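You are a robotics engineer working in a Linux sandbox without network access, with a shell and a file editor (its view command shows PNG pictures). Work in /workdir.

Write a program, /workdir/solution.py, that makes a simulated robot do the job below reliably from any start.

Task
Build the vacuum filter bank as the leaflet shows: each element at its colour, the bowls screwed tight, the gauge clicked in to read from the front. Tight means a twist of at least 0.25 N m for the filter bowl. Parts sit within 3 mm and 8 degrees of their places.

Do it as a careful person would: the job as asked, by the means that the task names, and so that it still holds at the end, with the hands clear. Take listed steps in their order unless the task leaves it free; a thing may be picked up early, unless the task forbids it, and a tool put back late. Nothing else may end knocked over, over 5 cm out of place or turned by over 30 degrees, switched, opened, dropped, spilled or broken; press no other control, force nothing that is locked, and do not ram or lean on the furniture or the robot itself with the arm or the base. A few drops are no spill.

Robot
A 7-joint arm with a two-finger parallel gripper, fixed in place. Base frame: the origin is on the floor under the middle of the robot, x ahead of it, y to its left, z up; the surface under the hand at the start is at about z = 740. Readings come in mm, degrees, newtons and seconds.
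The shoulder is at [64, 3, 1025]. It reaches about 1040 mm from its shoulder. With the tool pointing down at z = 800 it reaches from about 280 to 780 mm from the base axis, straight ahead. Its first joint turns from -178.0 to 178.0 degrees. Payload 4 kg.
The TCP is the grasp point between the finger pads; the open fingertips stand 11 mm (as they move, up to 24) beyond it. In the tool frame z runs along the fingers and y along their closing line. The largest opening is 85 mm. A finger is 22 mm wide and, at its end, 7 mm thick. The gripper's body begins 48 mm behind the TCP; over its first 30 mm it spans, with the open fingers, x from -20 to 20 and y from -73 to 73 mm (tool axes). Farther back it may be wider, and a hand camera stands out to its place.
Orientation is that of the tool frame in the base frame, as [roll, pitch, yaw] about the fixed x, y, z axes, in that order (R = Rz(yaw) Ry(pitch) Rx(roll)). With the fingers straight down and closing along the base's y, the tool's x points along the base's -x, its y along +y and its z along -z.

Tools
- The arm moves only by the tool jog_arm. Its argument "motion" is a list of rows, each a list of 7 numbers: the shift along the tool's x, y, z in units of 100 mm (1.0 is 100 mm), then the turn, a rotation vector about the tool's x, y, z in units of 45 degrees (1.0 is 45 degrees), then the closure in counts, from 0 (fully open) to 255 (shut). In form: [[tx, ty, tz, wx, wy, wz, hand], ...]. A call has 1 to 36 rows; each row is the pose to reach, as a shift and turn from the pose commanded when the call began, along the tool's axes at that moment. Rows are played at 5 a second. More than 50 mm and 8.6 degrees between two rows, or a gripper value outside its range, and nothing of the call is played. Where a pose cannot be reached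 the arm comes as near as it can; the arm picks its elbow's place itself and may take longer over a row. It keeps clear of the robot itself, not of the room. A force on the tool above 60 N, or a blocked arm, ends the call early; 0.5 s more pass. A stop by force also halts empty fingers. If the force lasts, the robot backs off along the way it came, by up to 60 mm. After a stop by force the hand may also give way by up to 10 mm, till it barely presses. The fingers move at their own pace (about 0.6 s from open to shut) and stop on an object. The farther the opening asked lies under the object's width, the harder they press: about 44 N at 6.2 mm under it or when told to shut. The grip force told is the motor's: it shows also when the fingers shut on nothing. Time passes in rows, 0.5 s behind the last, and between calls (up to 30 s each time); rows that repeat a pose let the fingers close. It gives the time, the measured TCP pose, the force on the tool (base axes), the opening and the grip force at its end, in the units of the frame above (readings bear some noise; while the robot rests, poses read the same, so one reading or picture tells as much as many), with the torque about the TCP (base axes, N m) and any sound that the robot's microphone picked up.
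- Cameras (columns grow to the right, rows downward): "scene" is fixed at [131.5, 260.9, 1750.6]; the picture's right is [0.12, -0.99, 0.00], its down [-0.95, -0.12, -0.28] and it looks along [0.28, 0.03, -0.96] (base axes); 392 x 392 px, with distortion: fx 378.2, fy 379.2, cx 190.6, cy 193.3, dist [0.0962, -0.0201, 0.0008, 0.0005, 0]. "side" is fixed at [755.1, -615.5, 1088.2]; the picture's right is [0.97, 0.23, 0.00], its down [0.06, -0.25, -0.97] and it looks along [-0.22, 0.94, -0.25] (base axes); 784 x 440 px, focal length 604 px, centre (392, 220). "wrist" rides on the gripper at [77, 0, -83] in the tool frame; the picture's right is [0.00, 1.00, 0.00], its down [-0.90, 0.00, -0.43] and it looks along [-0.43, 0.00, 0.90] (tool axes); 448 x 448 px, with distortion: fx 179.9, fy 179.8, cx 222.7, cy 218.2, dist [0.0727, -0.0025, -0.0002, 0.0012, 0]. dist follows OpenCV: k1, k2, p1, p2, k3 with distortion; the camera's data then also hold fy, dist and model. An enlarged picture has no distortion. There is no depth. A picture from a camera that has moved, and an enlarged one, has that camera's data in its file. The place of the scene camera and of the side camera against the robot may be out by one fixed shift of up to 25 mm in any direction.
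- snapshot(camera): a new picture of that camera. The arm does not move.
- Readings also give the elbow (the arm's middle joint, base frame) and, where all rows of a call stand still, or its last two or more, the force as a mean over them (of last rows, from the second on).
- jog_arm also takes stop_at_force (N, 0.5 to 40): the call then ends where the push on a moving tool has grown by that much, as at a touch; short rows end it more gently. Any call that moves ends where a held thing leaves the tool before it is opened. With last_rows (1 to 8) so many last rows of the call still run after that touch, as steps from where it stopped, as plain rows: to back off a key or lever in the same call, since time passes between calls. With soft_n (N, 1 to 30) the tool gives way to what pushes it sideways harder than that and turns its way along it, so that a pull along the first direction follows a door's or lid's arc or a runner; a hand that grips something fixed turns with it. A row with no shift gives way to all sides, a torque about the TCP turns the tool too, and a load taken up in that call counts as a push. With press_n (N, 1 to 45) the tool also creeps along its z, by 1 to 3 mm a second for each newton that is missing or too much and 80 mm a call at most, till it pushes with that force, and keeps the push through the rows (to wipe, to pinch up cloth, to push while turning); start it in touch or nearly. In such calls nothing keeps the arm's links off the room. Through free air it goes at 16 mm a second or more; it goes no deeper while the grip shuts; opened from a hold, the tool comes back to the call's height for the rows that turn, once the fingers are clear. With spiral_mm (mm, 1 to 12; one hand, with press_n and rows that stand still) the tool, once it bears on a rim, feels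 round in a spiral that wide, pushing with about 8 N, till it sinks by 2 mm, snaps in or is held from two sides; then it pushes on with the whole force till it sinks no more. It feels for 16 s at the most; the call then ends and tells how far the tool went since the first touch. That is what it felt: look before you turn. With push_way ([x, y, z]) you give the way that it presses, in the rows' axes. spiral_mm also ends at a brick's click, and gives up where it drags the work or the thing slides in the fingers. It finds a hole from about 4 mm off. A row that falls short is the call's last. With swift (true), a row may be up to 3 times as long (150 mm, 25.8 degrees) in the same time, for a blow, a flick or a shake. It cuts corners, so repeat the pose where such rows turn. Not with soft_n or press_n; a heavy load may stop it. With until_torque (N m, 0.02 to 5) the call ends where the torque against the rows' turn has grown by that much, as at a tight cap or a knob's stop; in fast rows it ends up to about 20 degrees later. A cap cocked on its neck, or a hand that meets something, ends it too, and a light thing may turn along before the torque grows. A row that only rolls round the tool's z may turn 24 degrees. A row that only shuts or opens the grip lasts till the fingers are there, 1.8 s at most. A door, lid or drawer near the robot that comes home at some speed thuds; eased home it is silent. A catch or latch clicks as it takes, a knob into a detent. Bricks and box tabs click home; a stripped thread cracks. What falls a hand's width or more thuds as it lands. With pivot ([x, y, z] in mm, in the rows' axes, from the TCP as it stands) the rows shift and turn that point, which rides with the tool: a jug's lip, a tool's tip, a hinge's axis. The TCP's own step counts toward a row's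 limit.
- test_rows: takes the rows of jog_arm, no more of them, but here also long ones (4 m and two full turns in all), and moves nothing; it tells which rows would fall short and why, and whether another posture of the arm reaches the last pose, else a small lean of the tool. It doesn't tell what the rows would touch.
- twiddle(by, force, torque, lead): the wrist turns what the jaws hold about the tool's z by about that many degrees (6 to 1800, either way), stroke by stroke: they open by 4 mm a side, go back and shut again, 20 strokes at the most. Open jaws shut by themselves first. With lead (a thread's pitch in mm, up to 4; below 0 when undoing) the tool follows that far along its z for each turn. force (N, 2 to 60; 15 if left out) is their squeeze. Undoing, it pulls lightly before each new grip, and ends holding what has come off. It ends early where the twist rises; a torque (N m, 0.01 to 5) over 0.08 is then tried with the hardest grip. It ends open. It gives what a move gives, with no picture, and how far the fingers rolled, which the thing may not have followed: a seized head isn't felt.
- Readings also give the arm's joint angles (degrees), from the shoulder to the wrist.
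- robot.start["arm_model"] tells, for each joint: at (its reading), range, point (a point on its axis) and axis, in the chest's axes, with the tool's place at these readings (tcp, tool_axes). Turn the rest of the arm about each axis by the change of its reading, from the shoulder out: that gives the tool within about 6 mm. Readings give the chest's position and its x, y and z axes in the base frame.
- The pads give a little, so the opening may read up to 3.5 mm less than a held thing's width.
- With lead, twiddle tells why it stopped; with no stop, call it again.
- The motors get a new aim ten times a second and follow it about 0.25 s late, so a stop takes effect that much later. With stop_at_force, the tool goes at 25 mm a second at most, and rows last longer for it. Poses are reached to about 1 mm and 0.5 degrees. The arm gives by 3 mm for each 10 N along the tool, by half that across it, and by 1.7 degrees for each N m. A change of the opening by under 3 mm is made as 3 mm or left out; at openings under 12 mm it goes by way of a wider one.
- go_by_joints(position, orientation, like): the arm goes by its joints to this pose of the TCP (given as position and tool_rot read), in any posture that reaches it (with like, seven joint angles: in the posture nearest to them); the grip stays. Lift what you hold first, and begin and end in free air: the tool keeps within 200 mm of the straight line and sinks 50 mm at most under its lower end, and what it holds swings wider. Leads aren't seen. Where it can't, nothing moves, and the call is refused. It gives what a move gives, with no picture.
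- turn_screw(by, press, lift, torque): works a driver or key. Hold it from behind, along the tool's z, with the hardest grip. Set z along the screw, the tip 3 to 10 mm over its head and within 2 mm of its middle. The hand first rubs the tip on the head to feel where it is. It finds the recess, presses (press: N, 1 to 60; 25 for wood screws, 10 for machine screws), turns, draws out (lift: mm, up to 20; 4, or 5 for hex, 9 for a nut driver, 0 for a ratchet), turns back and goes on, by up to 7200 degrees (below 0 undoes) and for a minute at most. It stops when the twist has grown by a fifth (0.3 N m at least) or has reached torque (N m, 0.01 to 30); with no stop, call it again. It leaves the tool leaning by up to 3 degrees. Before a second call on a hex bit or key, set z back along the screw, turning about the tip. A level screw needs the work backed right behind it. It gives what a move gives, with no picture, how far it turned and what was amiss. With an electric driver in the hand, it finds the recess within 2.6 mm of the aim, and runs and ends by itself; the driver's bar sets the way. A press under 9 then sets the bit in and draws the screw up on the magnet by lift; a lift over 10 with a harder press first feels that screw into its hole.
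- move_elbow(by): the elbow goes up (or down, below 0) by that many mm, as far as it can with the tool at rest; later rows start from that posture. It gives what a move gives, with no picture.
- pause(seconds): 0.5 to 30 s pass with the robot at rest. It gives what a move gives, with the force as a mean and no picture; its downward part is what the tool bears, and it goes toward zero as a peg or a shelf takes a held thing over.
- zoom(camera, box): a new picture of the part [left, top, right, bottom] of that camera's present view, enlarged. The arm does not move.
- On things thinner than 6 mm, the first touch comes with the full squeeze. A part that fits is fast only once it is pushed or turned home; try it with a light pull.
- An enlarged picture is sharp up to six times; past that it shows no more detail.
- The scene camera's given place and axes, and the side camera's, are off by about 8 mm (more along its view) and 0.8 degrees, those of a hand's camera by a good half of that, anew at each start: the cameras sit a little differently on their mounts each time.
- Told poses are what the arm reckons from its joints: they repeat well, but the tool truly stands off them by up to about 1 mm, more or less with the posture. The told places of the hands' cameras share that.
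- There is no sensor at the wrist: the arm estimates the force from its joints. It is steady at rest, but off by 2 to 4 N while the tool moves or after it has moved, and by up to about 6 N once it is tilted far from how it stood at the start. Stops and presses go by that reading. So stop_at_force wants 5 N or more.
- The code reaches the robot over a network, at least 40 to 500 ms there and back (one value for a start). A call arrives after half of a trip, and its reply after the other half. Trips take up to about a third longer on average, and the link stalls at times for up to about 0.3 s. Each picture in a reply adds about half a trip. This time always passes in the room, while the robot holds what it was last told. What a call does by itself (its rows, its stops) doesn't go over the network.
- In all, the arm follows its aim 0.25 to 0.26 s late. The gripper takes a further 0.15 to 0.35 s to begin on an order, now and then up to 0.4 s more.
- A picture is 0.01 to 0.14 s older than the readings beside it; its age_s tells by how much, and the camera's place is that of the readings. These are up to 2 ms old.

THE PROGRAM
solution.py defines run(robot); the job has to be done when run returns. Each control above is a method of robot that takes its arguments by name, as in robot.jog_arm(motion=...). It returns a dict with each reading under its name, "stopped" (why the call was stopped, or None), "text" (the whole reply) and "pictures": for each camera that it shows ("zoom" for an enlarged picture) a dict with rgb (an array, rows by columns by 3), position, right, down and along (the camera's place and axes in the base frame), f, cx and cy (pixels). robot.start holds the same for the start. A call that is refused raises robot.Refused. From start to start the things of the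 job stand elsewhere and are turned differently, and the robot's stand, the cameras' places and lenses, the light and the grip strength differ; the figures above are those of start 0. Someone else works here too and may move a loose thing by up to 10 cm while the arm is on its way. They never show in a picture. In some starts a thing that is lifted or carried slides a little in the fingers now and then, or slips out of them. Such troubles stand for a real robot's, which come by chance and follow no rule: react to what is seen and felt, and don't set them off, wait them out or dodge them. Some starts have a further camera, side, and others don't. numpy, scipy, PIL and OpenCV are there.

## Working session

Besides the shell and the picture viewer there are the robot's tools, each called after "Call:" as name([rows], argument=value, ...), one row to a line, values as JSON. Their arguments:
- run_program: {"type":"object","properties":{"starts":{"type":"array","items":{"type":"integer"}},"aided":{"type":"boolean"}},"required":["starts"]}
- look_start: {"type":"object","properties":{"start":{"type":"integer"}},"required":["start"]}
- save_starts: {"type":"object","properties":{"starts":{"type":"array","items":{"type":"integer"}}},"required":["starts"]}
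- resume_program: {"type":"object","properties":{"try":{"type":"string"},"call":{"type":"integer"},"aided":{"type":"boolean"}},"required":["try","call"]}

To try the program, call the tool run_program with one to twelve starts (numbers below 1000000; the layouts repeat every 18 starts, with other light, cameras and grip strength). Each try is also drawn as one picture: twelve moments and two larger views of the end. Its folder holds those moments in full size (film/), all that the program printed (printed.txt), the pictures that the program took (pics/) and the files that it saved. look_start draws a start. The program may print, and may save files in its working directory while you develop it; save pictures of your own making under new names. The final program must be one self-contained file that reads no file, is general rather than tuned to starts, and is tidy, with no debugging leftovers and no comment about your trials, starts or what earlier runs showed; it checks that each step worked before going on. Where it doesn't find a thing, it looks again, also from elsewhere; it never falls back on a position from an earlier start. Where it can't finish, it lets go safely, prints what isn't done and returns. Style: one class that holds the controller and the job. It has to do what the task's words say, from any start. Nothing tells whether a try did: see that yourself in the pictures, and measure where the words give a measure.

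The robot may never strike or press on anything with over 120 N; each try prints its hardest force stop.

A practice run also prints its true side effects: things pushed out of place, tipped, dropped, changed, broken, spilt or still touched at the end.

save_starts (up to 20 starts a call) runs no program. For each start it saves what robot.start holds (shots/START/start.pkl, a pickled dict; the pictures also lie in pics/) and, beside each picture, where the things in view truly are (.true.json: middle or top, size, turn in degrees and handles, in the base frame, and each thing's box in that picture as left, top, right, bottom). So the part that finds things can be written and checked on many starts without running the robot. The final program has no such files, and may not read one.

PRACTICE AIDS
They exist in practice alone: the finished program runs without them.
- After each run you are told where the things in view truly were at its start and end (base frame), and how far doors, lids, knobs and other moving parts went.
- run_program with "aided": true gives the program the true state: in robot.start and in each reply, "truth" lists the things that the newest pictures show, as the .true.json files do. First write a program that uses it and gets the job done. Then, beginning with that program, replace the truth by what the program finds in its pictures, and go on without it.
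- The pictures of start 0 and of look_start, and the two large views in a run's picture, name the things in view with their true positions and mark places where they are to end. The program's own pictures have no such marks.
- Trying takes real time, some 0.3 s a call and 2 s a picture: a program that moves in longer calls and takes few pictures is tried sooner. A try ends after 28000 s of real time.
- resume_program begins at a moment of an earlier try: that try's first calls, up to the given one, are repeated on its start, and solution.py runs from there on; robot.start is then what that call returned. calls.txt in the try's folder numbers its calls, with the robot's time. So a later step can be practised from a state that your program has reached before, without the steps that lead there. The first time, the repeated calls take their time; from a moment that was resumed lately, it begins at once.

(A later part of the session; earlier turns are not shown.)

Call:
run_program(starts=[92,102,103,105,106,107,109,110,111,112,113,114])

```text
start 92: the program ran to its end; ended at 1299 s after 478 calls; force stops 0; side effects: none; picture: runs/060_start92/film.png
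truly, at the start (base frame, mm): filter manifold middle [373.0, 312.0, 770.0], turned -51.0 degrees; seal ring middle [54.0, 556.0, 760.0], turned 135.0 degrees; core tube middle [37.0, 503.0, 773.0], turned 36.0 degrees; white filter element middle [257.0, 548.0, 769.0], turned 78.0 degrees; seal ring middle [115.0, 496.0, 760.0], turned 135.0 degrees; core tube middle [146.0, 561.0, 773.0], turned -121.0 degrees; yellow filter element middle [134.0, 678.0, 769.0], turned 144.0 degrees; seal ring middle [175.0, 436.0, 760.0], turned 135.0 degrees; core tube middle [248.0, 298.0, 765.0], turned 51.0 degrees; green filter element middle [218.0, 600.0, 769.0], turned 135.0 degrees; filter bowl middle [590.0, 211.0, 782.0], turned 132.0 degrees; filter bowl middle [641.0, 140.0, 773.0], turned -85.0 degrees; filter bowl middle [703.0, 84.0, 782.0], turned 132.0 degrees; vacuum gauge middle [582.0, 103.0, 762.0], turned -4.0 degrees; leaflet middle [652.0, 525.0, 873.0], turned -60.0 degrees; parts board middle [161.0, 543.0, 750.0], turned -45.0 degrees
truly, at the end (base frame, mm): filter manifold middle [373.0, 312.0, 770.0], turned -51.0 degrees; seal ring middle [310.0, 390.0, 772.0], turned 85.0 degrees; core tube middle [358.0, 331.0, 810.0], turned -136.0 degrees; white filter element middle [309.0, 392.0, 806.0], turned -68.0 degrees; seal ring middle [357.0, 331.0, 772.0], turned -66.0 degrees; core tube middle [310.0, 391.0, 810.0], turned 97.0 degrees; yellow filter element middle [359.0, 331.0, 806.0], turned -12.0 degrees; seal ring middle [406.0, 271.0, 772.0], turned -111.0 degrees; core tube middle [406.0, 270.0, 810.0], turned 164.0 degrees; green filter element middle [406.0, 271.0, 806.0], turned -134.0 degrees; filter bowl middle [310.0, 391.0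, 809.0], turned 43.0 degrees; filter bowl middle [406.0, 271.0, 809.0], turned 67.0 degrees; filter bowl middle [358.0, 331.0, 809.0], turned 41.0 degrees; vacuum gauge middle [446.0, 221.0, 791.0], turned -51.0 degrees; parts board middle [605.0, 111.0, 751.0], turned -48.0 degrees
UNDONE [] 0 troubles 0 cpu 222 MB 155

start 102: the program ran to its end; ended at 1216 s after 457 calls; force stops 0; side effects: none; picture: runs/060_start102/film.png
truly, at the start (base frame, mm): filter manifold middle [421.0, 290.0, 770.0], turned -38.0 degrees; seal ring middle [90.0, 521.0, 760.0], turned 135.0 degrees; core tube middle [413.0, 706.0, 765.0], turned 149.0 degrees; white filter element middle [281.0, 516.0, 769.0], turned 69.0 degrees; seal ring middle [150.0, 461.0, 760.0], turned 135.0 degrees; core tube middle [224.0, 486.0, 773.0], turned 131.0 degrees; yellow filter element middle [158.0, 640.0, 769.0], turned 160.0 degrees; seal ring middle [210.0, 401.0, 760.0], turned 135.0 degrees; core tube middle [425.0, 496.0, 765.0], turned -120.0 degrees; green filter element middle [253.0, 564.0, 769.0], turned 135.0 degrees; filter bowl middle [614.0, 168.0, 782.0], turned 135.0 degrees; filter bowl middle [674.0, 108.0, 782.0], turned 135.0 degrees; filter bowl middle [734.0, 48.0, 782.0], turned 135.0 degrees; vacuum gauge middle [600.0, 34.0, 768.0], turned -45.0 degrees; leaflet middle [632.0, 562.0, 873.0], turned -43.0 degrees; parts board middle [635.0, 69.0, 751.0], turned -45.0 degrees
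truly, at the end (base frame, mm): filter manifold middle [421.0, 290.0, 770.0], turned -38.0 degrees; seal ring middle [341.0, 351.0, 772.0], turned 63.0 degrees; core tube middle [462.0, 257.0, 810.0], turned -136.0 degrees; white filter element middle [341.0, 352.0, 806.0], turned -63.0 degrees; seal ring middle [402.0, 304.0, 772.0], turned -82.0 degrees; core tube middle [402.0, 304.0, 810.0], turned -26.0 degrees; yellow filter element middle [402.0, 304.0, 806.0], turned -11.0 degrees; seal ring middle [462.0, 257.0, 772.0], turned -113.0 degrees; core tube middle [341.0, 352.0, 810.0], turned 154.0 degrees; green filter element middle [462.0, 257.0, 806.0], turned -104.0 degrees; filter bowl middle [463.0, 257.0, 809.0], turned -89.0 degrees; filter bowl middle [341.0, 352.0, 809.0], turned 59.0 degrees; filter bowl middle [402.0, 304.0, 809.0], turned 41.0 degrees; vacuum gauge middle [513.0, 218.0, 791.0], turned -37.0 degrees; parts board middle [635.0, 69.0, 751.0], turned -45.0 degrees
UNDONE [] 0 troubles 0 cpu 233 MB 155

start 103: the program ran to its end; ended at 1354 s after 468 calls; force stops 0; side effects: none; picture: runs/060_start103/film.png
truly, at the start (base frame, mm): filter manifold middle [485.0, 427.0, 770.0], turned -47.0 degrees; seal ring middle [125.0, 627.0, 760.0], turned 135.0 degrees; core tube middle [146.0, 537.0, 773.0], turned -110.0 degrees; white filter element middle [342.0, 622.0, 769.0], turned -122.0 degrees; seal ring middle [185.0, 567.0, 760.0], turned 135.0 degrees; core tube middle [219.0, 609.0, 773.0], turned -111.0 degrees; yellow filter element middle [206.0, 749.0, 769.0], turned 52.0 degrees; seal ring middle [245.0, 507.0, 760.0], turned 135.0 degrees; core tube middle [303.0, 356.0, 765.0],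 turned -17.0 degrees; green filter element middle [289.0, 670.0, 769.0], turned 135.0 degrees; filter bowl middle [637.0, 261.0, 782.0], turned 137.0 degrees; filter bowl middle [698.0, 203.0, 782.0], turned 137.0 degrees; filter bowl middle [760.0, 144.0, 782.0], turned 137.0 degrees; vacuum gauge middle [649.0, 153.0, 765.0], turned -146.0 degrees; parts board middle [232.0, 614.0, 750.0], turned -45.0 degrees
truly, at the end (base frame, mm): filter manifold middle [484.0, 427.0, 770.0], turned -46.0 degrees; seal ring middle [414.0, 500.0, 772.0], turned 88.0 degrees; core tube middle [521.0, 389.0, 810.0], turned -56.0 degrees; white filter element middle [416.0, 499.0, 806.0], turned 70.0 degrees; seal ring middle [467.0, 444.0, 772.0], turned 148.0 degrees; core tube middle [415.0, 500.0, 810.0], turned 113.0 degrees; yellow filter element middle [469.0, 444.0, 806.0], turned -108.0 degrees; seal ring middle [520.0, 389.0, 772.0], turned -104.0 degrees; core tube middle [468.0, 445.0, 810.0], turned -148.0 degrees; green filter element middle [521.0, 389.0, 806.0], turned -146.0 degrees; filter bowl middle [521.0, 389.0, 809.0], turned -102.0 degrees; filter bowl middle [415.0, 500.0, 809.0], turned 49.0 degrees; filter bowl middle [468.0, 444.0, 809.0], turned 15.0 degrees; vacuum gauge middle [565.0, 343.0, 791.0], turned -47.0 degrees; parts board middle [232.0, 614.0, 750.0], turned -45.0 degrees; leaflet middle [684.0, 596.0, 873.0], turned -49.0 degrees
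UNDONE [] 0 troubles 1 cpu 238 MB 156

start 105: the program ran to its end; ended at 1117 s after 429 calls; force stops 0; side effects: none; picture: runs/060_start105/film.png
truly, at the start (base frame, mm): filter manifold middle [390.0, 341.0, 770.0], turned -39.0 degrees; seal ring middle [54.0, 556.0, 760.0], turned 135.0 degrees; core tube middle [175.0, 680.0, 773.0], turned -55.0 degrees; white filter element middle [278.0, 540.0, 769.0], turned 135.0 degrees; seal ring middle [115.0, 496.0, 760.0], turned 135.0 degrees; core tube middle [201.0, 523.0, 773.0], turned -64.0 degrees; yellow filter element middle [29.0, 661.0, 761.0], turned -150.0 degrees; seal ring middle [175.0, 436.0, 760.0], turned 135.0 degrees; core tube middle [319.0, 274.0, 765.0], turned -174.0 degrees; green filter element middle [218.0, 600.0, 769.0], turned 135.0 degrees; filter bowl middle [578.0, 204.0, 782.0], turned 135.0 degrees; filter bowl middle [639.0, 144.0, 782.0], turned 135.0 degrees; filter bowl middle [715.0, 84.0, 773.0], turned 71.0 degrees; vacuum gauge middle [564.0, 69.0, 768.0], turned -45.0 degrees; parts board middle [161.0, 543.0, 750.0], turned -45.0 degrees; leaflet middle [651.0, 534.0, 873.0], turned -42.0 degrees
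truly, at the end (base frame, mm): filter manifold middle [389.0, 341.0, 770.0], turned -39.0 degrees; seal ring middle [311.0, 405.0, 772.0], turned 62.0 degrees; core tube middle [311.0, 405.0, 810.0], turned 176.0 degrees; white filter element middle [312.0, 405.0, 806.0], turned 25.0 degrees; seal ring middle [371.0, 355.0, 772.0], turned -84.0 degrees; core tube middle [371.0, 356.0, 810.0], turned 137.0 degrees; yellow filter element middle [371.0, 356.0, 806.0], turned 36.0 degrees; seal ring middle [430.0, 307.0, 772.0], turned 142.0 degrees; core tube middle [431.0, 307.0, 810.0], turned -74.0 degrees; green filter element middle [431.0, 308.0, 806.0], turned -129.0 degrees; filter bowl middle [371.0, 356.0, 809.0], turned 12.0 degrees; filter bowl middle [311.0, 405.0, 809.0], turned 53.0 degrees; filter bowl middle [430.0, 307.0, 809.0], turned -58.0 degrees; vacuum gauge middle [479.0, 267.0, 791.0], turned -37.0 degrees; parts board middle [600.0, 105.0, 751.0], turned -45.0 degrees
UNDONE [] 0 troubles 0 cpu 202 MB 156

start 106: the program ran to its end; ended at 1187 s after 441 calls; force stops 0; side effects: none; picture: runs/060_start106/film.png
truly, at the start (base frame, mm): filter manifold middle [473.0, -126.0, 770.0], turned -91.0 degrees; seal ring middle [382.0, 255.0, 760.0], turned 90.0 degrees; core tube middle [609.0, 325.0, 765.0], turned -179.0 degrees; white filter element middle [541.0, 96.0, 769.0], turned 99.0 degrees; seal ring middle [382.0, 170.0, 760.0], turned 90.0 degrees; core tube middle [496.0, 125.0, 773.0], turned 159.0 degrees; yellow filter element middle [528.0, 255.0, 769.0], turned 90.0 degrees; seal ring middle [382.0, 85.0, 760.0], turned 90.0 degrees; core tube middle [609.0, 31.0, 765.0], turned -72.0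 degrees; green filter element middle [542.0, 151.0, 769.0], turned 157.0 degrees; filter bowl middle [504.0, -363.0, 782.0], turned 89.0 degrees; filter bowl middle [503.0, -448.0, 782.0], turned 89.0 degrees; filter bowl middle [501.0, -533.0, 782.0], turned 89.0 degrees; vacuum gauge middle [398.0, -446.0, 768.0], turned -91.0 degrees; parts board middle [448.0, -447.0, 751.0], turned -91.0 degrees
truly, at the end (base frame, mm): filter manifold middle [473.0, -125.0, 770.0], turned -91.0 degrees; seal ring middle [475.0, -25.0, 772.0], turned 14.0 degrees; core tube middle [472.0, -178.0, 810.0], turned -101.0 degrees; white filter element middle [475.0, -24.0, 806.0], turned -52.0 degrees; seal ring middle [473.0, -101.0, 772.0], turned 11.0 degrees; core tube middle [475.0, -24.0, 810.0], turned 38.0 degrees; yellow filter element middle [474.0, -101.0, 806.0], turned -92.0 degrees; seal ring middle [471.0, -178.0, 772.0], turned -151.0 degrees; core tube middle [473.0, -101.0, 810.0], turned 138.0 degrees; green filter element middle [473.0, -179.0, 806.0], turned -115.0 degrees; filter bowl middle [471.0, -178.0, 809.0], turned -119.0 degrees; filter bowl middle [475.0, -24.0, 809.0], turned 6.0 degrees; filter bowl middle [473.0, -101.0, 809.0], turned -10.0 degrees; vacuum gauge middle [470.0, -241.0, 791.0], turned -91.0 degrees; parts board middle [448.0, -447.0, 751.0], turned -91.0 degrees; parts board middle [448.0, 171.0, 750.0], turned -90.0 degrees
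UNDONE [] 0 troubles 0 cpu 253 MB 154

start 107: the program ran to its end; ended at 1332 s after 442 calls; force stops 0; side effects: none; picture: runs/060_start107/film.png
truly, at the start (base frame, mm): filter manifold middle [447.0, -50.0, 770.0], turned -86.0 degrees; seal ring middle [382.0, 355.0, 760.0], turned 90.0 degrees; core tube middle [277.0, 265.0, 765.0], turned -79.0 degrees; white filter element middle [546.0, 145.0, 769.0], turned 114.0 degrees; seal ring middle [382.0, 270.0, 760.0], turned 90.0 degrees; core tube middle [435.0, 309.0, 773.0], turned 136.0 degrees; yellow filter element middle [488.0, 452.0, 761.0], turned -152.0 degrees; seal ring middle [382.0, 185.0, 760.0], turned 90.0 degrees; core tube middle [300.0, 25.0, 765.0], turned -39.0 degrees; green filter element middle [528.0, 270.0, 769.0], turned 90.0 degrees; filter bowl middle [503.0, -265.0, 782.0], turned 90.0 degrees; filter bowl middle [504.0, -361.0, 773.0], turned -21.0 degrees; filter bowl middle [503.0, -435.0, 782.0], turned 90.0 degrees; vacuum gauge middle [398.0, -350.0, 768.0], turned -90.0 degrees; parts board middle [448.0, 270.0, 750.0], turned -90.0 degrees
truly, at the end (base frame, mm): filter manifold middle [448.0, -50.0, 770.0], turned -86.0 degrees; seal ring middle [440.0, 50.0, 772.0], turned -10.0 degrees; core tube middle [446.0, -26.0, 810.0], turned 106.0 degrees; white filter element middle [441.0, 51.0, 806.0], turned -1.0 degrees; seal ring middle [445.0, -26.0, 772.0], turned 6.0 degrees; core tube middle [441.0, 51.0, 810.0], turned -9.0 degrees; yellow filter element middle [446.0, -26.0, 806.0], turned 29.0 degrees; seal ring middle [451.0, -104.0, 772.0], turned -131.0 degrees; core tube middle [452.0, -103.0, 810.0], turned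 62.0 degrees; green filter element middle [451.0, -102.0, 806.0], turned -158.0 degrees; filter bowl middle [446.0, -26.0, 809.0], turned -18.0 degrees; filter bowl middle [451.0, -103.0, 809.0], turned -132.0 degrees; filter bowl middle [440.0, 51.0, 809.0], turned 27.0 degrees; vacuum gauge middle [456.0, -166.0, 791.0], turned -85.0 degrees; parts board middle [448.0, -350.0, 751.0], turned -90.0 degrees; leaflet middle [757.0, -28.0, 873.0], turned -102.0 degrees
UNDONE [] 0 troubles 0 cpu 219 MB 157

start 109: the program ran to its end; ended at 1298 s after 435 calls; force stops 0; side effects: none; picture: runs/060_start109/film.png
truly, at the start (base frame, mm): filter manifold middle [467.0, -186.0, 770.0], turned -101.0 degrees; seal ring middle [382.0, 205.0, 760.0], turned 90.0 degrees; core tube middle [418.0, 330.0, 765.0], turned 107.0 degrees; white filter element middle [511.0, 16.0, 769.0], turned -10.0 degrees; seal ring middle [382.0, 120.0, 760.0], turned 90.0 degrees; core tube middle [448.0, 141.0, 773.0], turned -97.0 degrees; yellow filter element middle [529.0, 235.0, 769.0], turned -140.0 degrees; seal ring middle [382.0, 35.0, 760.0], turned 90.0 degrees; core tube middle [353.0, -163.0, 765.0], turned 110.0 degrees; green filter element middle [515.0, 96.0, 769.0], turned 97.0 degrees; filter bowl middle [478.0, -411.0, 782.0], turned 99.0 degrees; filter bowl middle [492.0, -495.0, 782.0], turned 99.0 degrees; filter bowl middle [505.0, -579.0, 782.0], turned 99.0 degrees; vacuum gauge middle [413.0, -490.0, 765.0], turned -61.0 degrees; parts board middle [437.0, -504.0, 751.0], turned -81.0 degrees
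truly, at the end (base frame, mm): filter manifold middle [465.0, -186.0, 770.0], turned -102.0 degrees; seal ring middle [486.0, -87.0, 772.0], turned -32.0 degrees; core tube middle [455.0, -237.0, 810.0], turned 156.0 degrees; white filter element middle [486.0, -88.0, 806.0], turned -132.0 degrees; seal ring middle [470.0, -162.0, 772.0], turned 4.0 degrees; core tube middle [486.0, -88.0, 810.0], turned 126.0 degrees; yellow filter element middle [470.0, -162.0, 806.0], turned 41.0 degrees; seal ring middle [454.0, -237.0, 772.0], turned -158.0 degrees; core tube middle [470.0, -162.0, 810.0], turned -6.0 degrees; green filter element middle [455.0, -236.0, 806.0], turned -160.0 degrees; filter bowl middle [455.0, -238.0, 809.0], turned -104.0 degrees; filter bowl middle [470.0, -163.0, 809.0], turned -12.0 degrees; filter bowl middle [486.0, -87.0, 809.0], turned -14.0 degrees; vacuum gauge middle [442.0, -300.0, 791.0], turned -101.0 degrees; parts board middle [447.0, 121.0, 750.0], turned -90.0 degrees; leaflet middle [782.0, -152.0, 873.0], turned -81.0 degrees
UNDONE [] 0 troubles 0 cpu 216 MB 155

start 110: the program ran to its end; ended at 1224 s after 466 calls; force stops 0; side effects: none; picture: runs/060_start110/film.png
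truly, at the start (base frame, mm): filter manifold middle [373.0, 312.0, 770.0], turned -51.0 degrees; seal ring middle [54.0, 556.0, 760.0], turned 135.0 degrees; core tube middle [37.0, 503.0, 773.0], turned 36.0 degrees; white filter element middle [257.0, 548.0, 769.0], turned 78.0 degrees; seal ring middle [115.0, 496.0, 760.0], turned 135.0 degrees; core tube middle [146.0, 561.0, 773.0], turned -121.0 degrees; yellow filter element middle [134.0, 678.0, 769.0], turned 144.0 degrees; seal ring middle [175.0, 436.0, 760.0], turned 135.0 degrees; core tube middle [248.0, 298.0, 765.0], turned 51.0 degrees; green filter element middle [218.0, 600.0, 769.0], turned 135.0 degrees; filter bowl middle [590.0, 211.0, 782.0], turned 132.0 degrees; filter bowl middle [641.0, 140.0, 773.0], turned -85.0 degrees; filter bowl middle [703.0, 84.0, 782.0], turned 132.0 degrees; vacuum gauge middle [582.0, 103.0, 762.0], turned -4.0 degrees; parts board middle [161.0, 543.0, 750.0], turned -45.0 degrees
truly, at the end (base frame, mm): filter manifold middle [375.0, 312.0, 770.0], turned -52.0 degrees; seal ring middle [313.0, 391.0, 772.0], turned -96.0 degrees; core tube middle [361.0, 331.0, 810.0], turned -136.0 degrees; white filter element middle [313.0, 391.0, 806.0], turned -64.0 degrees; seal ring middle [360.0, 331.0, 772.0], turned -69.0 degrees; core tube middle [313.0, 391.0, 810.0], turned 96.0 degrees; yellow filter element middle [361.0, 330.0, 806.0], turned -17.0 degrees; seal ring middle [408.0, 270.0, 772.0], turned 123.0 degrees; core tube middle [408.0, 271.0, 810.0], turned 148.0 degrees; green filter element middle [408.0, 271.0, 806.0], turned -143.0 degrees; filter bowl middle [313.0, 391.0, 809.0], turned 42.0 degrees; filter bowl middle [408.0, 270.0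, 809.0], turned 75.0 degrees; filter bowl middle [361.0, 331.0, 809.0], turned 44.0 degrees; vacuum gauge middle [447.0, 221.0, 791.0], turned -51.0 degrees; parts board middle [605.0, 111.0, 751.0], turned -48.0 degrees
UNDONE [] 0 troubles 0 cpu 216 MB 154

start 111: the program ran to its end; ended at 1341 s after 503 calls; force stops 0; side effects: none; picture: runs/060_start111/film.png
truly, at the start (base frame, mm): filter manifold middle [514.0, 305.0, 770.0], turned -47.0 degrees; seal ring middle [196.0, 556.0, 760.0], turned 135.0 degrees; core tube middle [98.0, 601.0, 765.0], turned 133.0 degrees; white filter element middle [419.0, 540.0, 769.0], turned 135.0 degrees; seal ring middle [256.0, 496.0, 760.0], turned 135.0 degrees; core tube middle [349.0, 515.0, 773.0], turned -108.0 degrees; yellow filter element middle [302.0, 637.0, 769.0], turned -5.0 degrees; seal ring middle [316.0, 436.0, 760.0], turned 135.0 degrees; core tube middle [499.0, 538.0, 765.0], turned -57.0 degrees; green filter element middle [359.0, 600.0, 769.0], turned 135.0 degrees; filter bowl middle [715.0, 198.0, 773.0], turned -22.0 degrees; filter bowl middle [759.0, 132.0, 782.0], turned 137.0 degrees; filter bowl middle [821.0, 74.0, 782.0], turned 137.0 degrees; vacuum gauge middle [700.0, 85.0, 765.0], turned -31.0 degrees; parts board middle [722.0, 92.0, 751.0], turned -43.0 degrees
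truly, at the end (base frame, mm): filter manifold middle [514.0, 305.0, 770.0], turned -47.0 degrees; seal ring middle [445.0, 379.0, 772.0], turned 43.0 degrees; core tube middle [549.0, 267.0, 810.0], turned -153.0 degrees; white filter element middle [446.0, 379.0, 806.0], turned 8.0 degrees; seal ring middle [497.0, 323.0, 772.0], turned 53.0 degrees; core tube middle [445.0, 379.0, 810.0], turned 136.0 degrees; yellow filter element middle [497.0, 322.0, 806.0], turned -170.0 degrees; seal ring middle [549.0, 267.0, 772.0], turned -98.0 degrees; core tube middle [497.0, 322.0, 810.0], turned 166.0 degrees; green filter element middle [550.0, 267.0, 806.0], turned -126.0 degrees; filter bowl middle [549.0, 266.0, 809.0], turned 3.0 degrees; filter bowl middle [445.0, 379.0, 809.0], turned 51.0 degrees; filter bowl middle [497.0, 323.0, 809.0], turned 70.0 degrees; vacuum gauge middle [592.0, 220.0, 791.0], turned -46.0 degrees; parts board middle [722.0, 92.0, 751.0], turned -43.0 degrees
UNDONE [] 0 troubles 1 cpu 288 MB 155

start 112: the program ran to its end; ended at 1321 s after 491 calls; force stops 0; side effects: none; picture: runs/060_start112/film.png
truly, at the start (base frame, mm): filter manifold middle [423.0, 355.0, 770.0], turned -41.0 degrees; seal ring middle [90.0, 592.0, 760.0], turned 135.0 degrees; core tube middle [258.0, 727.0, 747.0], turned 135.0 degrees; white filter element middle [346.0, 546.0, 769.0], turned -121.0 degrees; seal ring middle [150.0, 532.0, 760.0], turned 135.0 degrees; core tube middle [201.0, 622.0, 773.0], turned -126.0 degrees; yellow filter element middle [150.0, 737.0, 765.0], turned 112.0 degrees; seal ring middle [210.0, 472.0, 760.0], turned 135.0 degrees; core tube middle [391.0, 607.0, 765.0], turned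 -41.0 degrees; green filter element middle [274.0, 610.0, 769.0], turned -38.0 degrees; filter bowl middle [606.0, 234.0, 773.0], turned -124.0 degrees; filter bowl middle [678.0, 174.0, 782.0], turned 145.0 degrees; filter bowl middle [747.0, 125.0, 782.0], turned 145.0 degrees; vacuum gauge middle [622.0, 123.0, 765.0], turned -79.0 degrees; leaflet middle [684.0, 554.0, 873.0], turned -35.0 degrees; parts board middle [197.0, 578.0, 750.0], turned -45.0 degrees
truly, at the end (base frame, mm): filter manifold middle [423.0, 355.0, 770.0], turned -41.0 degrees; seal ring middle [347.0, 421.0, 772.0], turned 66.0 degrees; core tube middle [462.0, 320.0, 810.0], turned -129.0 degrees; white filter element middle [347.0, 422.0, 806.0], turned 122.0 degrees; seal ring middle [405.0, 370.0, 772.0], turned 48.0 degrees; core tube middle [346.0, 422.0, 810.0], turned 103.0 degrees; yellow filter element middle [406.0, 371.0, 806.0], turned -12.0 degrees; seal ring middle [462.0, 320.0, 772.0], turned -97.0 degrees; core tube middle [405.0, 370.0, 810.0], turned -173.0 degrees; green filter element middle [463.0, 320.0, 806.0], turned 72.0 degrees; filter bowl middle [463.0, 320.0, 809.0], turned -55.0 degrees; filter bowl middle [347.0, 421.0, 809.0], turned 66.0 degrees; filter bowl middle [405.0, 371.0, 809.0], turned 36.0 degrees; vacuum gauge middle [510.0, 278.0, 791.0], turned -40.0 degrees; parts board middle [646.0, 130.0, 751.0], turned -35.0 degrees
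UNDONE [] 0 troubles 1 cpu 305 MB 157

start 113: the program ran to its end; ended at 1350 s after 502 calls; force stops 0; side effects: none; picture: runs/060_start113/film.png
truly, at the start (base frame, mm): filter manifold middle [415.0, 341.0, 770.0], turned -50.0 degrees; seal ring middle [90.0, 592.0, 760.0], turned 135.0 degrees; core tube middle [6.0, 534.0, 765.0], turned -105.0 degrees; white filter element middle [302.0, 576.0, 769.0], turned 56.0 degrees; seal ring middle [150.0, 532.0, 760.0], turned 135.0 degrees; core tube middle [214.0, 590.0, 773.0], turned 102.0 degrees; yellow filter element middle [223.0, 816.0, 761.0], turned -172.0 degrees; seal ring middle [210.0, 472.0, 760.0], turned 135.0 degrees; core tube middle [187.0, 381.0, 765.0], turned 45.0 degrees; green filter element middle [253.0, 635.0, 769.0], turned 135.0 degrees; filter bowl middle [643.0, 239.0, 773.0], turned 154.0 degrees; filter bowl middle [689.0, 166.0, 782.0], turned 137.0 degrees; filter bowl middle [752.0, 109.0, 782.0], turned 137.0 degrees; vacuum gauge middle [587.0, 123.0, 768.0], turned 50.0 degrees; parts board middle [197.0, 578.0, 750.0], turned -45.0 degrees
truly, at the end (base frame, mm): filter manifold middle [415.0, 342.0, 770.0], turned -50.0 degrees; seal ring middle [349.0, 419.0, 772.0], turned 86.0 degrees; core tube middle [449.0, 302.0, 810.0], turned -30.0 degrees; white filter element middle [350.0, 419.0, 806.0], turned -75.0 degrees; seal ring middle [400.0, 360.0, 772.0], turned -93.0 degrees; core tube middle [350.0, 419.0, 810.0], turned -51.0 degrees; yellow filter element middle [400.0, 360.0, 806.0], turned 82.0 degrees; seal ring middle [449.0, 301.0, 772.0], turned 159.0 degrees; core tube middle [399.0, 360.0, 810.0], turned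 -109.0 degrees; green filter element middle [449.0, 302.0, 806.0], turned -139.0 degrees; filter bowl middle [449.0, 301.0, 809.0], turned -157.0 degrees; filter bowl middle [350.0, 419.0, 809.0], turned 64.0 degrees; filter bowl middle [400.0, 360.0, 809.0], turned 30.0 degrees; vacuum gauge middle [490.0, 253.0, 791.0], turned -52.0 degrees; parts board middle [652.0, 126.0, 751.0], turned -43.0 degrees
UNDONE [] 0 troubles 1 cpu 284 MB 157

start 114: the program ran to its end; ended at 1234 s after 512 calls; force stops 0; side effects: none; picture: runs/060_start114/film.png
truly, at the start (base frame, mm): filter manifold middle [488.0, 280.0, 770.0], turned -56.0 degrees; seal ring middle [161.0, 521.0, 760.0], turned 135.0 degrees; core tube middle [90.0, 566.0, 765.0], turned 23.0 degrees; white filter element middle [393.0, 489.0, 769.0], turned -154.0 degrees; seal ring middle [221.0, 461.0, 760.0], turned 135.0 degrees; core tube middle [296.0, 515.0, 773.0], turned -49.0 degrees; yellow filter element middle [291.0, 725.0, 761.0], turned 41.0 degrees; seal ring middle [281.0, 401.0, 760.0], turned 135.0 degrees; core tube middle [524.0, 404.0, 765.0], turned 52.0 degrees; green filter element middle [324.0, 564.0, 769.0], turned 135.0 degrees; filter bowl middle [672.0, 153.0, 782.0], turned 139.0 degrees; filter bowl middle [736.0, 97.0, 782.0], turned 139.0 degrees; filter bowl middle [800.0, 41.0, 782.0], turned 139.0 degrees; vacuum gauge middle [669.0, 48.0, 765.0], turned -143.0 degrees; parts board middle [700.0, 56.0, 751.0], turned -41.0 degrees
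truly, at the end (base frame, mm): filter manifold middle [487.0, 280.0, 770.0], turned -55.0 degrees; seal ring middle [429.0, 363.0, 772.0], turned -98.0 degrees; core tube middle [517.0, 236.0, 810.0], turned 99.0 degrees; white filter element middle [430.0, 363.0, 806.0], turned 79.0 degrees; seal ring middle [473.0, 299.0, 772.0], turned -69.0 degrees; core tube middle [430.0, 363.0, 810.0], turned 171.0 degrees; yellow filter element middle [473.0, 299.0, 806.0], turned -156.0 degrees; seal ring middle [516.0, 236.0, 772.0], turned 120.0 degrees; core tube middle [473.0, 299.0, 810.0], turned -77.0 degrees; green filter element middle [517.0, 236.0, 806.0], turned -123.0 degrees; filter bowl middle [473.0, 299.0, 809.0], turned 29.0 degrees; filter bowl middle [429.0, 363.0, 809.0], turned 57.0 degrees; filter bowl middle [517.0, 236.0, 809.0], turned -60.0 degrees; vacuum gauge middle [552.0, 184.0, 791.0], turned -57.0 degrees; parts board middle [700.0, 55.0, 751.0], turned -41.0 degrees; parts board middle [269.0, 508.0, 750.0], turned -45.0 degrees
UNDONE [] 0 troubles 1 cpu 210 MB 157
```

```bash
cd /workdir; for d in runs/060_start*; do echo "== $d: $(grep screwed $d/log.txt | awk '{printf "%s/%s ",$(NF-1),$NF}') snaps $(grep -c snap $d/log.txt) lastT $(grep -B1 screwed $d/log.txt | grep twist | sed -E 's/.* T \[[^,]*,[^,]*, ([-0-9.]*)\].*/\1/' | tr '\n' ' ')"; grep -E "TROUBLE|left the tool|thud|crack" $d/log.txt | cut -c1-150; done
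```

```text
== runs/060_start102: True/1091 True/1106 True/1088  snaps 1 lastT -0.44 -0.21 -0.28 
== runs/060_start103: True/1087 True/1087 True/1088  snaps 1 lastT -0.06 -0.31 -0.58 
[ 622 c206 #72] !! TROUBLE in install : the jaws did not shut on the filter element 
== runs/060_start105: True/1110 True/1093 True/1088  snaps 1 lastT -0.39 -0.66 -0.5 
== runs/060_start106: True/1085 True/1087 True/1088  snaps 1 lastT -0.58 -0.47 -0.48 
== runs/060_start107: True/1086 True/1091 True/1090  snaps 1 lastT -0.26 -0.23 -0.46 
== runs/060_start109: True/1089 True/1091 True/1108  snaps 1 lastT -0.37 -0.2 -0.57 
== runs/060_start110: True/1258 True/1084 True/1090  snaps 1 lastT -0.13 -0.42 -0.19 
[ 381 c124 #47]    ! [358.0, 330.6, 821.7] F [1.7, -1.6, -1.3] w 44.5 stopped in row 2: the held thing left the tool; the commanded pose is now the me
== runs/060_start111: True/1085 True/1092 True/1084  snaps 1 lastT -0.44 -0.63 -0.29 
[1048 c381 #104] !! TROUBLE in install : the filter bowl is not where it was 
== runs/060_start112: True/1088 True/1110 True/1085  snaps 1 lastT -0.41 -0.52 -0.68 
[1083 c391 #109] !! TROUBLE in install : the filter bowl is not where it was 
== runs/060_start113: True/1095 True/1096 True/1089  snaps 1 lastT -0.35 -0.87 -0.42 
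[1045 c379 #106] !! TROUBLE in install : the filter bowl is not where it was 
== runs/060_start114: True/1087 True/1088 True/1086  snaps 1 lastT -0.52 -0.1 -0.44 
[ 647 c276 #72] !! TROUBLE in install : the filter element does not go in 
== runs/060_start92: True/1094 True/1088 True/1085  snaps 1 lastT -0.31 -0.43 -0.17 
```

```bash
cd /workdir && cat src/10_geom.py src/20_cam.py src/30_edges.py
```

```text
"""Builds the vacuum filter bank: seal rings, core tubes, filter elements, bowls and gauge, in the leaflet's order.

Things are found by fitting the edges of their known shapes to the hand camera's pictures.  Each part is measured
in the jaws, lined up by sight, put in by touch and checked; one that goes astray is looked for and fetched anew.
"""
import collections
import contextlib
import functools
import itertools
import math
from types import SimpleNamespace as Record

import cv2
import numpy as np
from scipy.spatial.transform import Rotation

UP = np.array([0.0, 0.0, 1.0])


def altered(record, **fields):
    """A copy of a record with some fields changed."""
    return Record(**{**vars(record), **fields})


# ---------------------------------------------------------------- poses (4 x 4, mm)

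def unit(v):
    return v / np.maximum(np.linalg.norm(v, axis=-1, keepdims=True), 1e-12)


def pose(rotation=np.eye(3), position=(0.0, 0.0, 0.0)):
    T = np.eye(4)
    T[:3, :3], T[:3, 3] = rotation, position
    return T


def inverse(T):
    return pose(T[:3, :3].T, -T[:3, :3].T @ T[:3, 3])


def apply(T, points):
    return np.asarray(points, float) @ T[:3, :3].T + T[:3, 3]


def shift(x=0.0, y=0.0, z=0.0):
    return pose(position=(x, y, z))


def turn(x=0.0, y=0.0, z=0.0):
    """Rotation by a rotation vector in degrees."""
    return pose(cv2.Rodrigues(np.radians([x, y, z]).astype(float))[0])


def twist_of(T):
    """Shift (mm) and rotation vector (degrees) of a pose."""
    return T[:3, 3].copy(), Rotation.from_matrix(T[:3, :3]).as_rotvec(degrees=True)


def angle_between(a, b):
    return math.degrees(math.acos(np.clip(unit(a) @ unit(b), -1.0, 1.0)))


def tilting(a, b):
    """The least rotation that takes direction a to direction b."""
    return turn(*unit(np.cross(a, b)) * angle_between(a, b))


def heading(v):
    return math.degrees(math.atan2(v[1], v[0]))


def wrap(degrees):
    return (degrees + 180.0) % 360.0 - 180.0


# ---------------------------------------------------------------- cameras

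def told_camera(picture):
    """Pose of a picture's camera as told: x right, y down, z along the view."""
    u, _, vt = np.linalg.svd(np.array([picture["right"], picture["down"], picture["along"]], float).T)
    return pose(u @ vt, picture["position"])


def make_view(picture, camera):
    """A picture, freed of distortion, with its lens data, its camera's pose and its colour gradients."""
    rgb = np.asarray(picture["rgb"], np.float32)
    focal = np.array([picture["f"], picture.get("fy", picture["f"])], float)
    centre = np.array([picture["cx"], picture["cy"]], float) - 0.5
    shown = np.ones(rgb.shape[:2], np.float32)
    if "dist" in picture:
        lens = np.array([[focal[0], 0, centre[0]], [0, focal[1], centre[1]], [0, 0, 1]])
        maps = cv2.initUndistortRectifyMap(lens, np.array(picture["dist"], float), None, lens,
                                           rgb.shape[1::-1], cv2.CV_32FC1)
        rgb = cv2.remap(rgb, *maps, cv2.INTER_LINEAR, borderMode=cv2.BORDER_REPLICATE)
        shown = cv2.remap(shown, *maps, cv2.INTER_NEAREST)
    tone = cv2.GaussianBlur(np.sqrt(rgb + 4.0), (0, 0), 0.8)
    gx, gy = (cv2.Scharr(tone, cv2.CV_32F, dx, 1 - dx, scale=1 / 32) for dx in (1, 0))
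    grain = float(np.percentile(np.sqrt((gx ** 2 + gy ** 2).sum(2)), 35))
    return Record(rgb=rgb, open=shown, gx=gx, gy=gy, faint=max(0.06, 2.2 * grain), camera=camera,
                  size=np.array(rgb.shape[1::-1]), focal=focal, centre=centre)


def project(view, points, camera=None):
    """Pixels of base-frame points; points behind the camera land far outside."""
    camera = view.camera if camera is None else camera
    v = (np.asarray(points, float) - camera[:3, 3]) @ camera[:3, :3]
    return view.centre + view.focal * v[..., :2] / np.maximum(v[..., 2:], 1e-3)


def on_level(view, pixels, z):
    """Where the rays of pixels meet the level plane at height z."""
    flat = (np.asarray(pixels, float) - view.centre) / view.focal
    rays = np.concatenate([flat, np.ones_like(flat[..., :1])], -1) @ view.camera[:3, :3].T
    return view.camera[:3, 3] + rays * (z - view.camera[2, 3]) / np.minimum(rays[..., 2:], -0.02)


def inside(view, pixels, margin=2.0):
    return np.all((pixels >= margin) & (pixels <= view.size - 1 - margin), axis=-1)


def sample(image, pixels):
    """Bilinear samples of an image at an array of pixels."""
    flat = np.clip(pixels, -1e4, 1e4).reshape(1, -1, 2).astype(np.float32)
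    parts = [cv2.remap(image, flat[:, k:k + 30000], None, cv2.INTER_LINEAR, borderMode=cv2.BORDER_REPLICATE)[0]
             for k in range(0, flat.shape[1], 30000)]
    values = np.concatenate(parts) if parts else np.zeros((0,) + image.shape[2:], image.dtype)
    return values.reshape(pixels.shape[:-1] + image.shape[2:])


# ---------------------------------------------------------------- shapes and their edges

def circle_points(x, y, radius, z, count):
    a = np.linspace(0, 2 * np.pi, count, endpoint=False) + 0.03
    return np.stack([x + radius * np.cos(a), y + radius * np.sin(a), np.full_like(a, z)], 1)


def box_points(low, high, spacing):
    marks = [np.linspace(a, b, 1 + math.ceil(abs(b - a) / spacing)) for a, b in zip(low, high)]
    grid = np.stack(np.meshgrid(*marks), -1).reshape(-1, 3)
    return grid[(np.isclose(grid, low) | np.isclose(grid, high)).any(1)]


def rectangle(x0, x1, y0, y1, z):
    corners = [(x0, y0, z), (x1, y0, z), (x1, y1, z), (x0, y1, z)]
    return list(zip(corners, corners[1:] + corners[:1]))


def make_shape(cylinders=(), circles=(), boxes=(), lines=(), glass=(), dome=None, bore=0.0):
    """A rigid shape, by what shows in pictures.

    cylinders and glass (which hides nothing): (x, y, radius, bottom, top), upright.
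    circles: (x, y, radius, z).  boxes: (low corner, high corner).  lines: (from, to).
    dome: a rounded shoulder round the z axis (radius, z and size of the rounding).
    bore: the radius of a hole along the z axis that can be seen through.
    """
    points, tangents = [np.zeros((0, 3))], [np.zeros((0, 3))]
    for x, y, r, z in circles:
        points.append(circle_points(x, y, r, z, 24 if r < 7.3 else 36 if r < 14 else 56))
        tangents.append(np.cross(UP, points[-1] - (x, y, z)) / r)
    for start, end in lines:
        start, end = np.array(start, float), np.array(end, float)
        length = np.linalg.norm(end - start)
        f = np.linspace(0.08, 0.92, 6 if length < 32 else 14 if length < 130 else 30)[:, None]
        points.append(start + f * (end - start))
        tangents.append(np.tile(unit(end - start), (len(f), 1)))
    cylinders, glass = (np.array(c, float).reshape(-1, 5) for c in (cylinders, glass))
    boxes = np.array(boxes, float).reshape(-1, 2, 3)
    corners = np.concatenate([boxes.reshape(-1, 3)] + [[(x - r, y - r, bottom), (x + r, y + r, top)]
                                                       for x, y, r, bottom, top in (*cylinders, *glass)])
    return Record(points=np.concatenate(points), tangents=np.concatenate(tangents), cylinders=cylinders, glass=glass,
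                  boxes=boxes, dome=dome, bore=bore, bounds=np.array([corners.min(0), corners.max(0)]))


def hidden_by(shape, points, eye, grow=-0.3):
    """Which points have the shape between them and the eye (all in the shape's frame)."""
    ray = eye - points
    ray = np.where(np.abs(ray) < 1e-9, 1e-9, ray)
    hidden = np.zeros(len(points), bool)
    for x, y, r, bottom, top in shape.cylinders:
        a, b = (bottom - grow - points[:, 2]) / ray[:, 2], (top + grow - points[:, 2]) / ray[:, 2]
        enter, leave = np.maximum(np.minimum(a, b), 0.0), np.minimum(np.maximum(a, b), 1.0)
        flat = points[:, :2] - (x, y)
        nearest = -(flat * ray[:, :2]).sum(1) / (ray[:, :2] ** 2).sum(1)
        passed = np.stack([np.minimum(np.maximum(nearest, enter), leave), enter, leave])
        radii = np.linalg.norm(flat + passed[..., None] * ray[:, :2], axis=2)
        hidden |= (enter < leave) & (radii[0] < r + grow) & (radii.max(0) > shape.bore - grow)
    for low, high in shape.boxes:
        a, b = (low - grow - points) / ray, (high + grow - points) / ray
        hidden |= np.maximum(np.minimum(a, b).max(1), 0.0) < np.minimum(np.maximum(a, b).min(1), 1.0)
    return hidden


def outline(shape, eye):
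    """The shape's edge points and tangents, with its silhouettes, and which of them the eye sees."""
    points, tangents = [shape.points], [shape.tangents]
    for x, y, r, bottom, top in np.concatenate([shape.cylinders, shape.glass]):
        if top - bottom < 8.5:
            continue
        to_eye = eye[:2] - (x, y)
        distance = np.linalg.norm(to_eye)
        z = np.linspace(bottom + 1.5, top - 1.5, 5 if top - bottom < 25 else 14)
        for side in (-1, 1):
            a = math.atan2(to_eye[1], to_eye[0]) + side * math.acos(min(1.0, r / max(distance, 1e-6)))
            reach = r if distance > r + 0.1 * abs(eye[2]) else 0.0
            points.append(np.stack([np.full_like(z, x + reach * math.cos(a)),
                                    np.full_like(z, y + reach * math.sin(a)), z], 1))
            tangents.append(np.tile(UP if reach else 0 * UP, (len(z), 1)))
    if shape.dome:
        r, z, size = shape.dome
        out = circle_points(0, 0, 1, 0, 56)
        to_eye = eye - (r + size / 2) * out - (z + size / 2) * UP
        slope = np.arctan(-(to_eye * out).sum(1) / np.where(to_eye[:, 2] == 0, 1e-9, to_eye[:, 2]))[:, None]
        points.append((r + size * np.cos(slope)) * out + (z + size * np.sin(slope)) * UP)
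        tangents.append(np.cross(UP, out) * (slope > 0))
    points, tangents = np.concatenate(points), np.concatenate(tangents)
    return points, tangents, tangents.any(1) & ~hidden_by(shape, points, eye)


def unhidden(view, points, blockers):
    """Which base-frame points lie in the picture with none of the blockers (shape, pose) before them."""
    pixels = project(view, points)
    seen = inside(view, pixels) & (sample(view.open, pixels) > 0.5)
    for shape, T in blockers:
        back = inverse(T)
        seen[seen] = ~hidden_by(shape, apply(back, points[seen]), apply(back, view.camera[:3, 3]), grow=0.3)
    return seen


def visible_edges(shape, T, view, blockers=()):
    """Base-frame points and tangents of a placed shape's edges that show in a view, and their share."""
    points, tangents, seen = outline(shape, apply(inverse(T), view.camera[:3, 3]))
    points, tangents = apply(T, points[seen]), tangents[seen] @ T[:3, :3].T
    seen = unhidden(view, points, blockers)
    return points[seen], tangents[seen], seen.mean() if len(seen) else 0.0


def pixels_per_mm(view, points):
    return view.focal[0] / np.linalg.norm(points - view.camera[:3, 3], axis=-1)


def edge_normals(view, points, tangents):
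    """Pixels of base-frame edge points and the edges' normals in the picture."""
    pixels = project(view, points)
    along = unit(project(view, points + 0.2 * tangents) - pixels)
    return pixels, np.stack([-along[:, 1], along[:, 0]], 1)


def nearest_edges(view, pixels, normals, reach):
    """Search along each normal, up to reach pixels, for an edge that runs the same way.

    Gives the offsets of the edges found and a weight for each, from 0 to 1.
    """
    steps = np.arange(-math.ceil(reach) - 1, math.ceil(reach) + 1.1, 0.5)
    along = np.stack([normals[:, 1], -normals[:, 0]], 1)
    grid = (pixels[:, None, None] + steps[None, :, None, None] * normals[:, None, None]
            + np.array([-1.5, 0.0, 1.5])[None, None, :, None] * along[:, None, None])
    gx, gy = sample(view.gx, grid).mean(2), sample(view.gy, grid).mean(2)
    across = np.linalg.norm(gx * normals[:, None, :1] + gy * normals[:, None, 1:], axis=2)
    askew = np.linalg.norm(gx * along[:, None, :1] + gy * along[:, None, 1:], axis=2)
    left, mid, right = across[:, :-2], across[:, 1:-1], across[:, 2:]
    quality = mid ** 2 / (mid ** 2 + 8 * askew[:, 1:-1] ** 2 + view.faint ** 2)
    merit = np.where((mid >= left) & (mid > right), quality * mid ** 0.3, 0.0)
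    merit *= np.exp(-0.5 * (steps[1:-1] / (0.7 * reach)) ** 2)
    at = np.arange(len(pixels)), merit.argmax(1)
    bend = np.minimum(left[at] - 2 * mid[at] + right[at], -1e-6)
    offsets = steps[1:-1][at[1]] + 0.25 * np.clip((left[at] - right[at]) / bend, -1, 1)
    return offsets, np.where(merit[at] > 0, quality[at], 0.0)


def match_edges(shape, T, view, blockers, reach):
    """Pair a placed shape's edge points with edges of the picture up to reach mm away."""
    points, tangents, share = visible_edges(shape, T, view, blockers)
    if len(points) < 4:
        return None
    pixels, normals = edge_normals(view, points, tangents)
    scale = pixels_per_mm(view, points)
    offsets, weights = nearest_edges(view, pixels, normals, float(np.clip(reach * scale.mean(), 2.0, 40.0)))
    return Record(view=view, points=points, normals=normals, found=pixels + offsets[:, None] * normals,
                  offsets=offsets, weights=weights, scale=scale, share=share)


def misfit(match, points, camera=None):
    """Distances (mm) of points from the picture's edges that they were paired with."""
    return ((project(match.view, points, camera) - match.found) * match.normals).sum(1) / match.scale


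def robust_step(residuals, weights, spread, offset, width):
    """One robust Gauss-Newton step for residuals(step), with a prior of that spread on offset + step."""
    r = residuals(np.zeros(len(spread)))
    J = np.stack([(residuals(step) - r) / 0.01 for step in 0.01 * np.eye(len(spread))], 1)
    prior, step = 1.0 / np.square(spread), np.zeros(len(spread))
    for soft in (2.0 * width, width, width):
        w = weights / (1 + ((r + J @ step) / soft) ** 2) / max(0.6, width) ** 2
        step = -np.linalg.solve(J.T @ (J * w[:, None]) + np.diag(prior), J.T @ (w * r) + prior * offset)
    return step


def fit(shape, T, views, spread, reaches, blockers=lambda view: (), pivot=(0.0, 0.0, 0.0)):
    """Move a pose till the shape's edges lie on those of the views.

    spread: how far it may be off, as x, y, z (mm) and turns about these axes (degrees) through pivot.
    """
    middle = apply(T, pivot)

    def mover(v):
        return shift(*(middle + v[:3])) @ turn(*v[3:]) @ shift(*-middle)

    state = np.zeros(6)
    for reach in reaches:
        matches = [match_edges(shape, mover(state) @ T, view, blockers(view), reach) for view in views]
        matches = [match for match in matches if match]
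        if not matches:
            break
        undo = inverse(mover(state))

        def residuals(step):
            change = mover(state + step) @ undo
            return np.concatenate([misfit(match, apply(change, match.points)) for match in matches])

        width = max(0.3 * reach, 0.4 / matches[0].scale.mean())
        state = state + robust_step(residuals, np.concatenate([m.weights for m in matches]), spread, state, width)
    return mover(state) @ T


def edge_support(shape, T, view, blockers=(), tolerance=0.6):
    """How well the picture bears out a placed shape's edges, from 0 to 1.

    Edges of every direction have to be there, and a good share of the shape has to be in view.
    """
    match = match_edges(shape, T, view, blockers, 1.5 * tolerance)
    if match is None:
        return 0.0
    borne = match.weights * np.exp(-0.5 * (match.offsets / np.maximum(tolerance * match.scale, 1.1)) ** 2)
    normals = match.normals
    by_direction = np.linalg.solve(normals.T @ normals + np.eye(2), (normals.T * borne) @ normals)
    return float((borne.mean() + np.linalg.eigvals(by_direction).real.min()) / 2 * min(1.0, match.share / 0.6))


def blanked(view, things):
    """A copy of a view in which the places of these shapes are left out."""
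    free = view.open.copy()
    for shape, T in things:
        pieces = [box_points(low, high, 40.0) for low, high in shape.boxes]
        pieces += [np.concatenate([circle_points(x, y, r, z, 16) for z in (bottom, top)])
                   for x, y, r, bottom, top in (*shape.cylinders, *shape.glass)]
        for points in (apply(T, piece) for piece in pieces):
            points = points[apply(inverse(view.camera), points)[:, 2] > 20.0]
            if len(points):
                hull = cv2.convexHull(project(view, points).round().astype(np.int32))
                cv2.fillConvexPoly(free, hull, 0.0)
                cv2.polylines(free, [hull], True, 0.0, int(min(3 + 2 * pixels_per_mm(view, points.mean(0)), 15)))
    return altered(view, open=free)


def direction_map(view, blur):
    """Per pixel, the direction of the edge there as a unit vector of the doubled angle; nil where flat."""
    xx, yy, xy = ((a * b).sum(2) for a, b in ((view.gx, view.gx), (view.gy, view.gy), (view.gx, view.gy)))
    field = np.dstack([xx - yy, 2 * xy]) * (view.open / (xx + yy + (1.5 * view.faint) ** 2))[..., None]
    field = cv2.GaussianBlur(field, (0, 0), blur)
    return np.pad((field[..., 0] + 1j * field[..., 1]).astype(np.complex64), 1)


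def search(shape, attitudes, places, view, field, count, apart):
    """Try the shape in each attitude (a pose) at each place; gives the best poses that are apart."""
    if not len(places):
        return []
    eye, axes = view.camera[:3, 3], view.camera[:3, :3]
    cell = 0.22 * np.linalg.norm(places.mean(0) - eye)
    cells = np.unique(np.floor((places[:, :2] - places[:, :2].min(0)) / cell), axis=0, return_inverse=True)[1].ravel()
    scores = np.zeros((len(attitudes), len(places)), np.float32)
    for members in (np.flatnonzero(cells == k) for k in range(cells.max() + 1)):
        middle = places[members].mean(0)
        moves = ((places[members] - middle) @ axes).astype(np.float32)[:, None]
        for k, attitude in enumerate(attitudes):
            T = shift(*middle) @ attitude
            points, tangents, seen = outline(shape, apply(inverse(T), eye))
            chosen = np.flatnonzero(seen)[::1 + seen.sum() // 100]
            points = apply(T, points[chosen])
            normals = edge_normals(view, points, tangents[chosen] @ T[:3, :3].T)[1]
            v = ((points - eye) @ axes).astype(np.float32) + moves
            depth = np.maximum(v[..., 2], 1.0)
            column, row = (np.clip(v[..., i] / depth * float(view.focal[i]) + float(view.centre[i] + 1.5),
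                                   0, int(view.size[i]) + 1).astype(np.int32) for i in (0, 1))
            wanted = ((normals[:, 0] - 1j * normals[:, 1]) ** 2).astype(np.complex64)
            main = (wanted * wanted.sum().conjugate()).real > 0
            halves = np.stack([wanted * half / max(half.sum(), 8) for half in (main, ~main)], 1).astype(np.complex64)
            borne = (field.take(row * field.shape[1] + column) @ halves).real
            scores[k, members] = borne.mean(1) + borne.min(1)
    found, turns = [], np.array([a[:3, :3] for a in attitudes])
    for _ in range(count):
        k, at = np.unravel_index(scores.argmax(), scores.shape)
        if scores[k, at] <= 0:
            break
        found.append((float(scores[k, at]), shift(*places[at]) @ attitudes[k]))
        alike = np.einsum("nij,ij->n", turns, turns[k]) > 1 + 2 * math.cos(math.radians(35))
        scores[np.ix_(alike, np.linalg.norm(places - places[at], axis=1) < apart)] = 0
    return found
```

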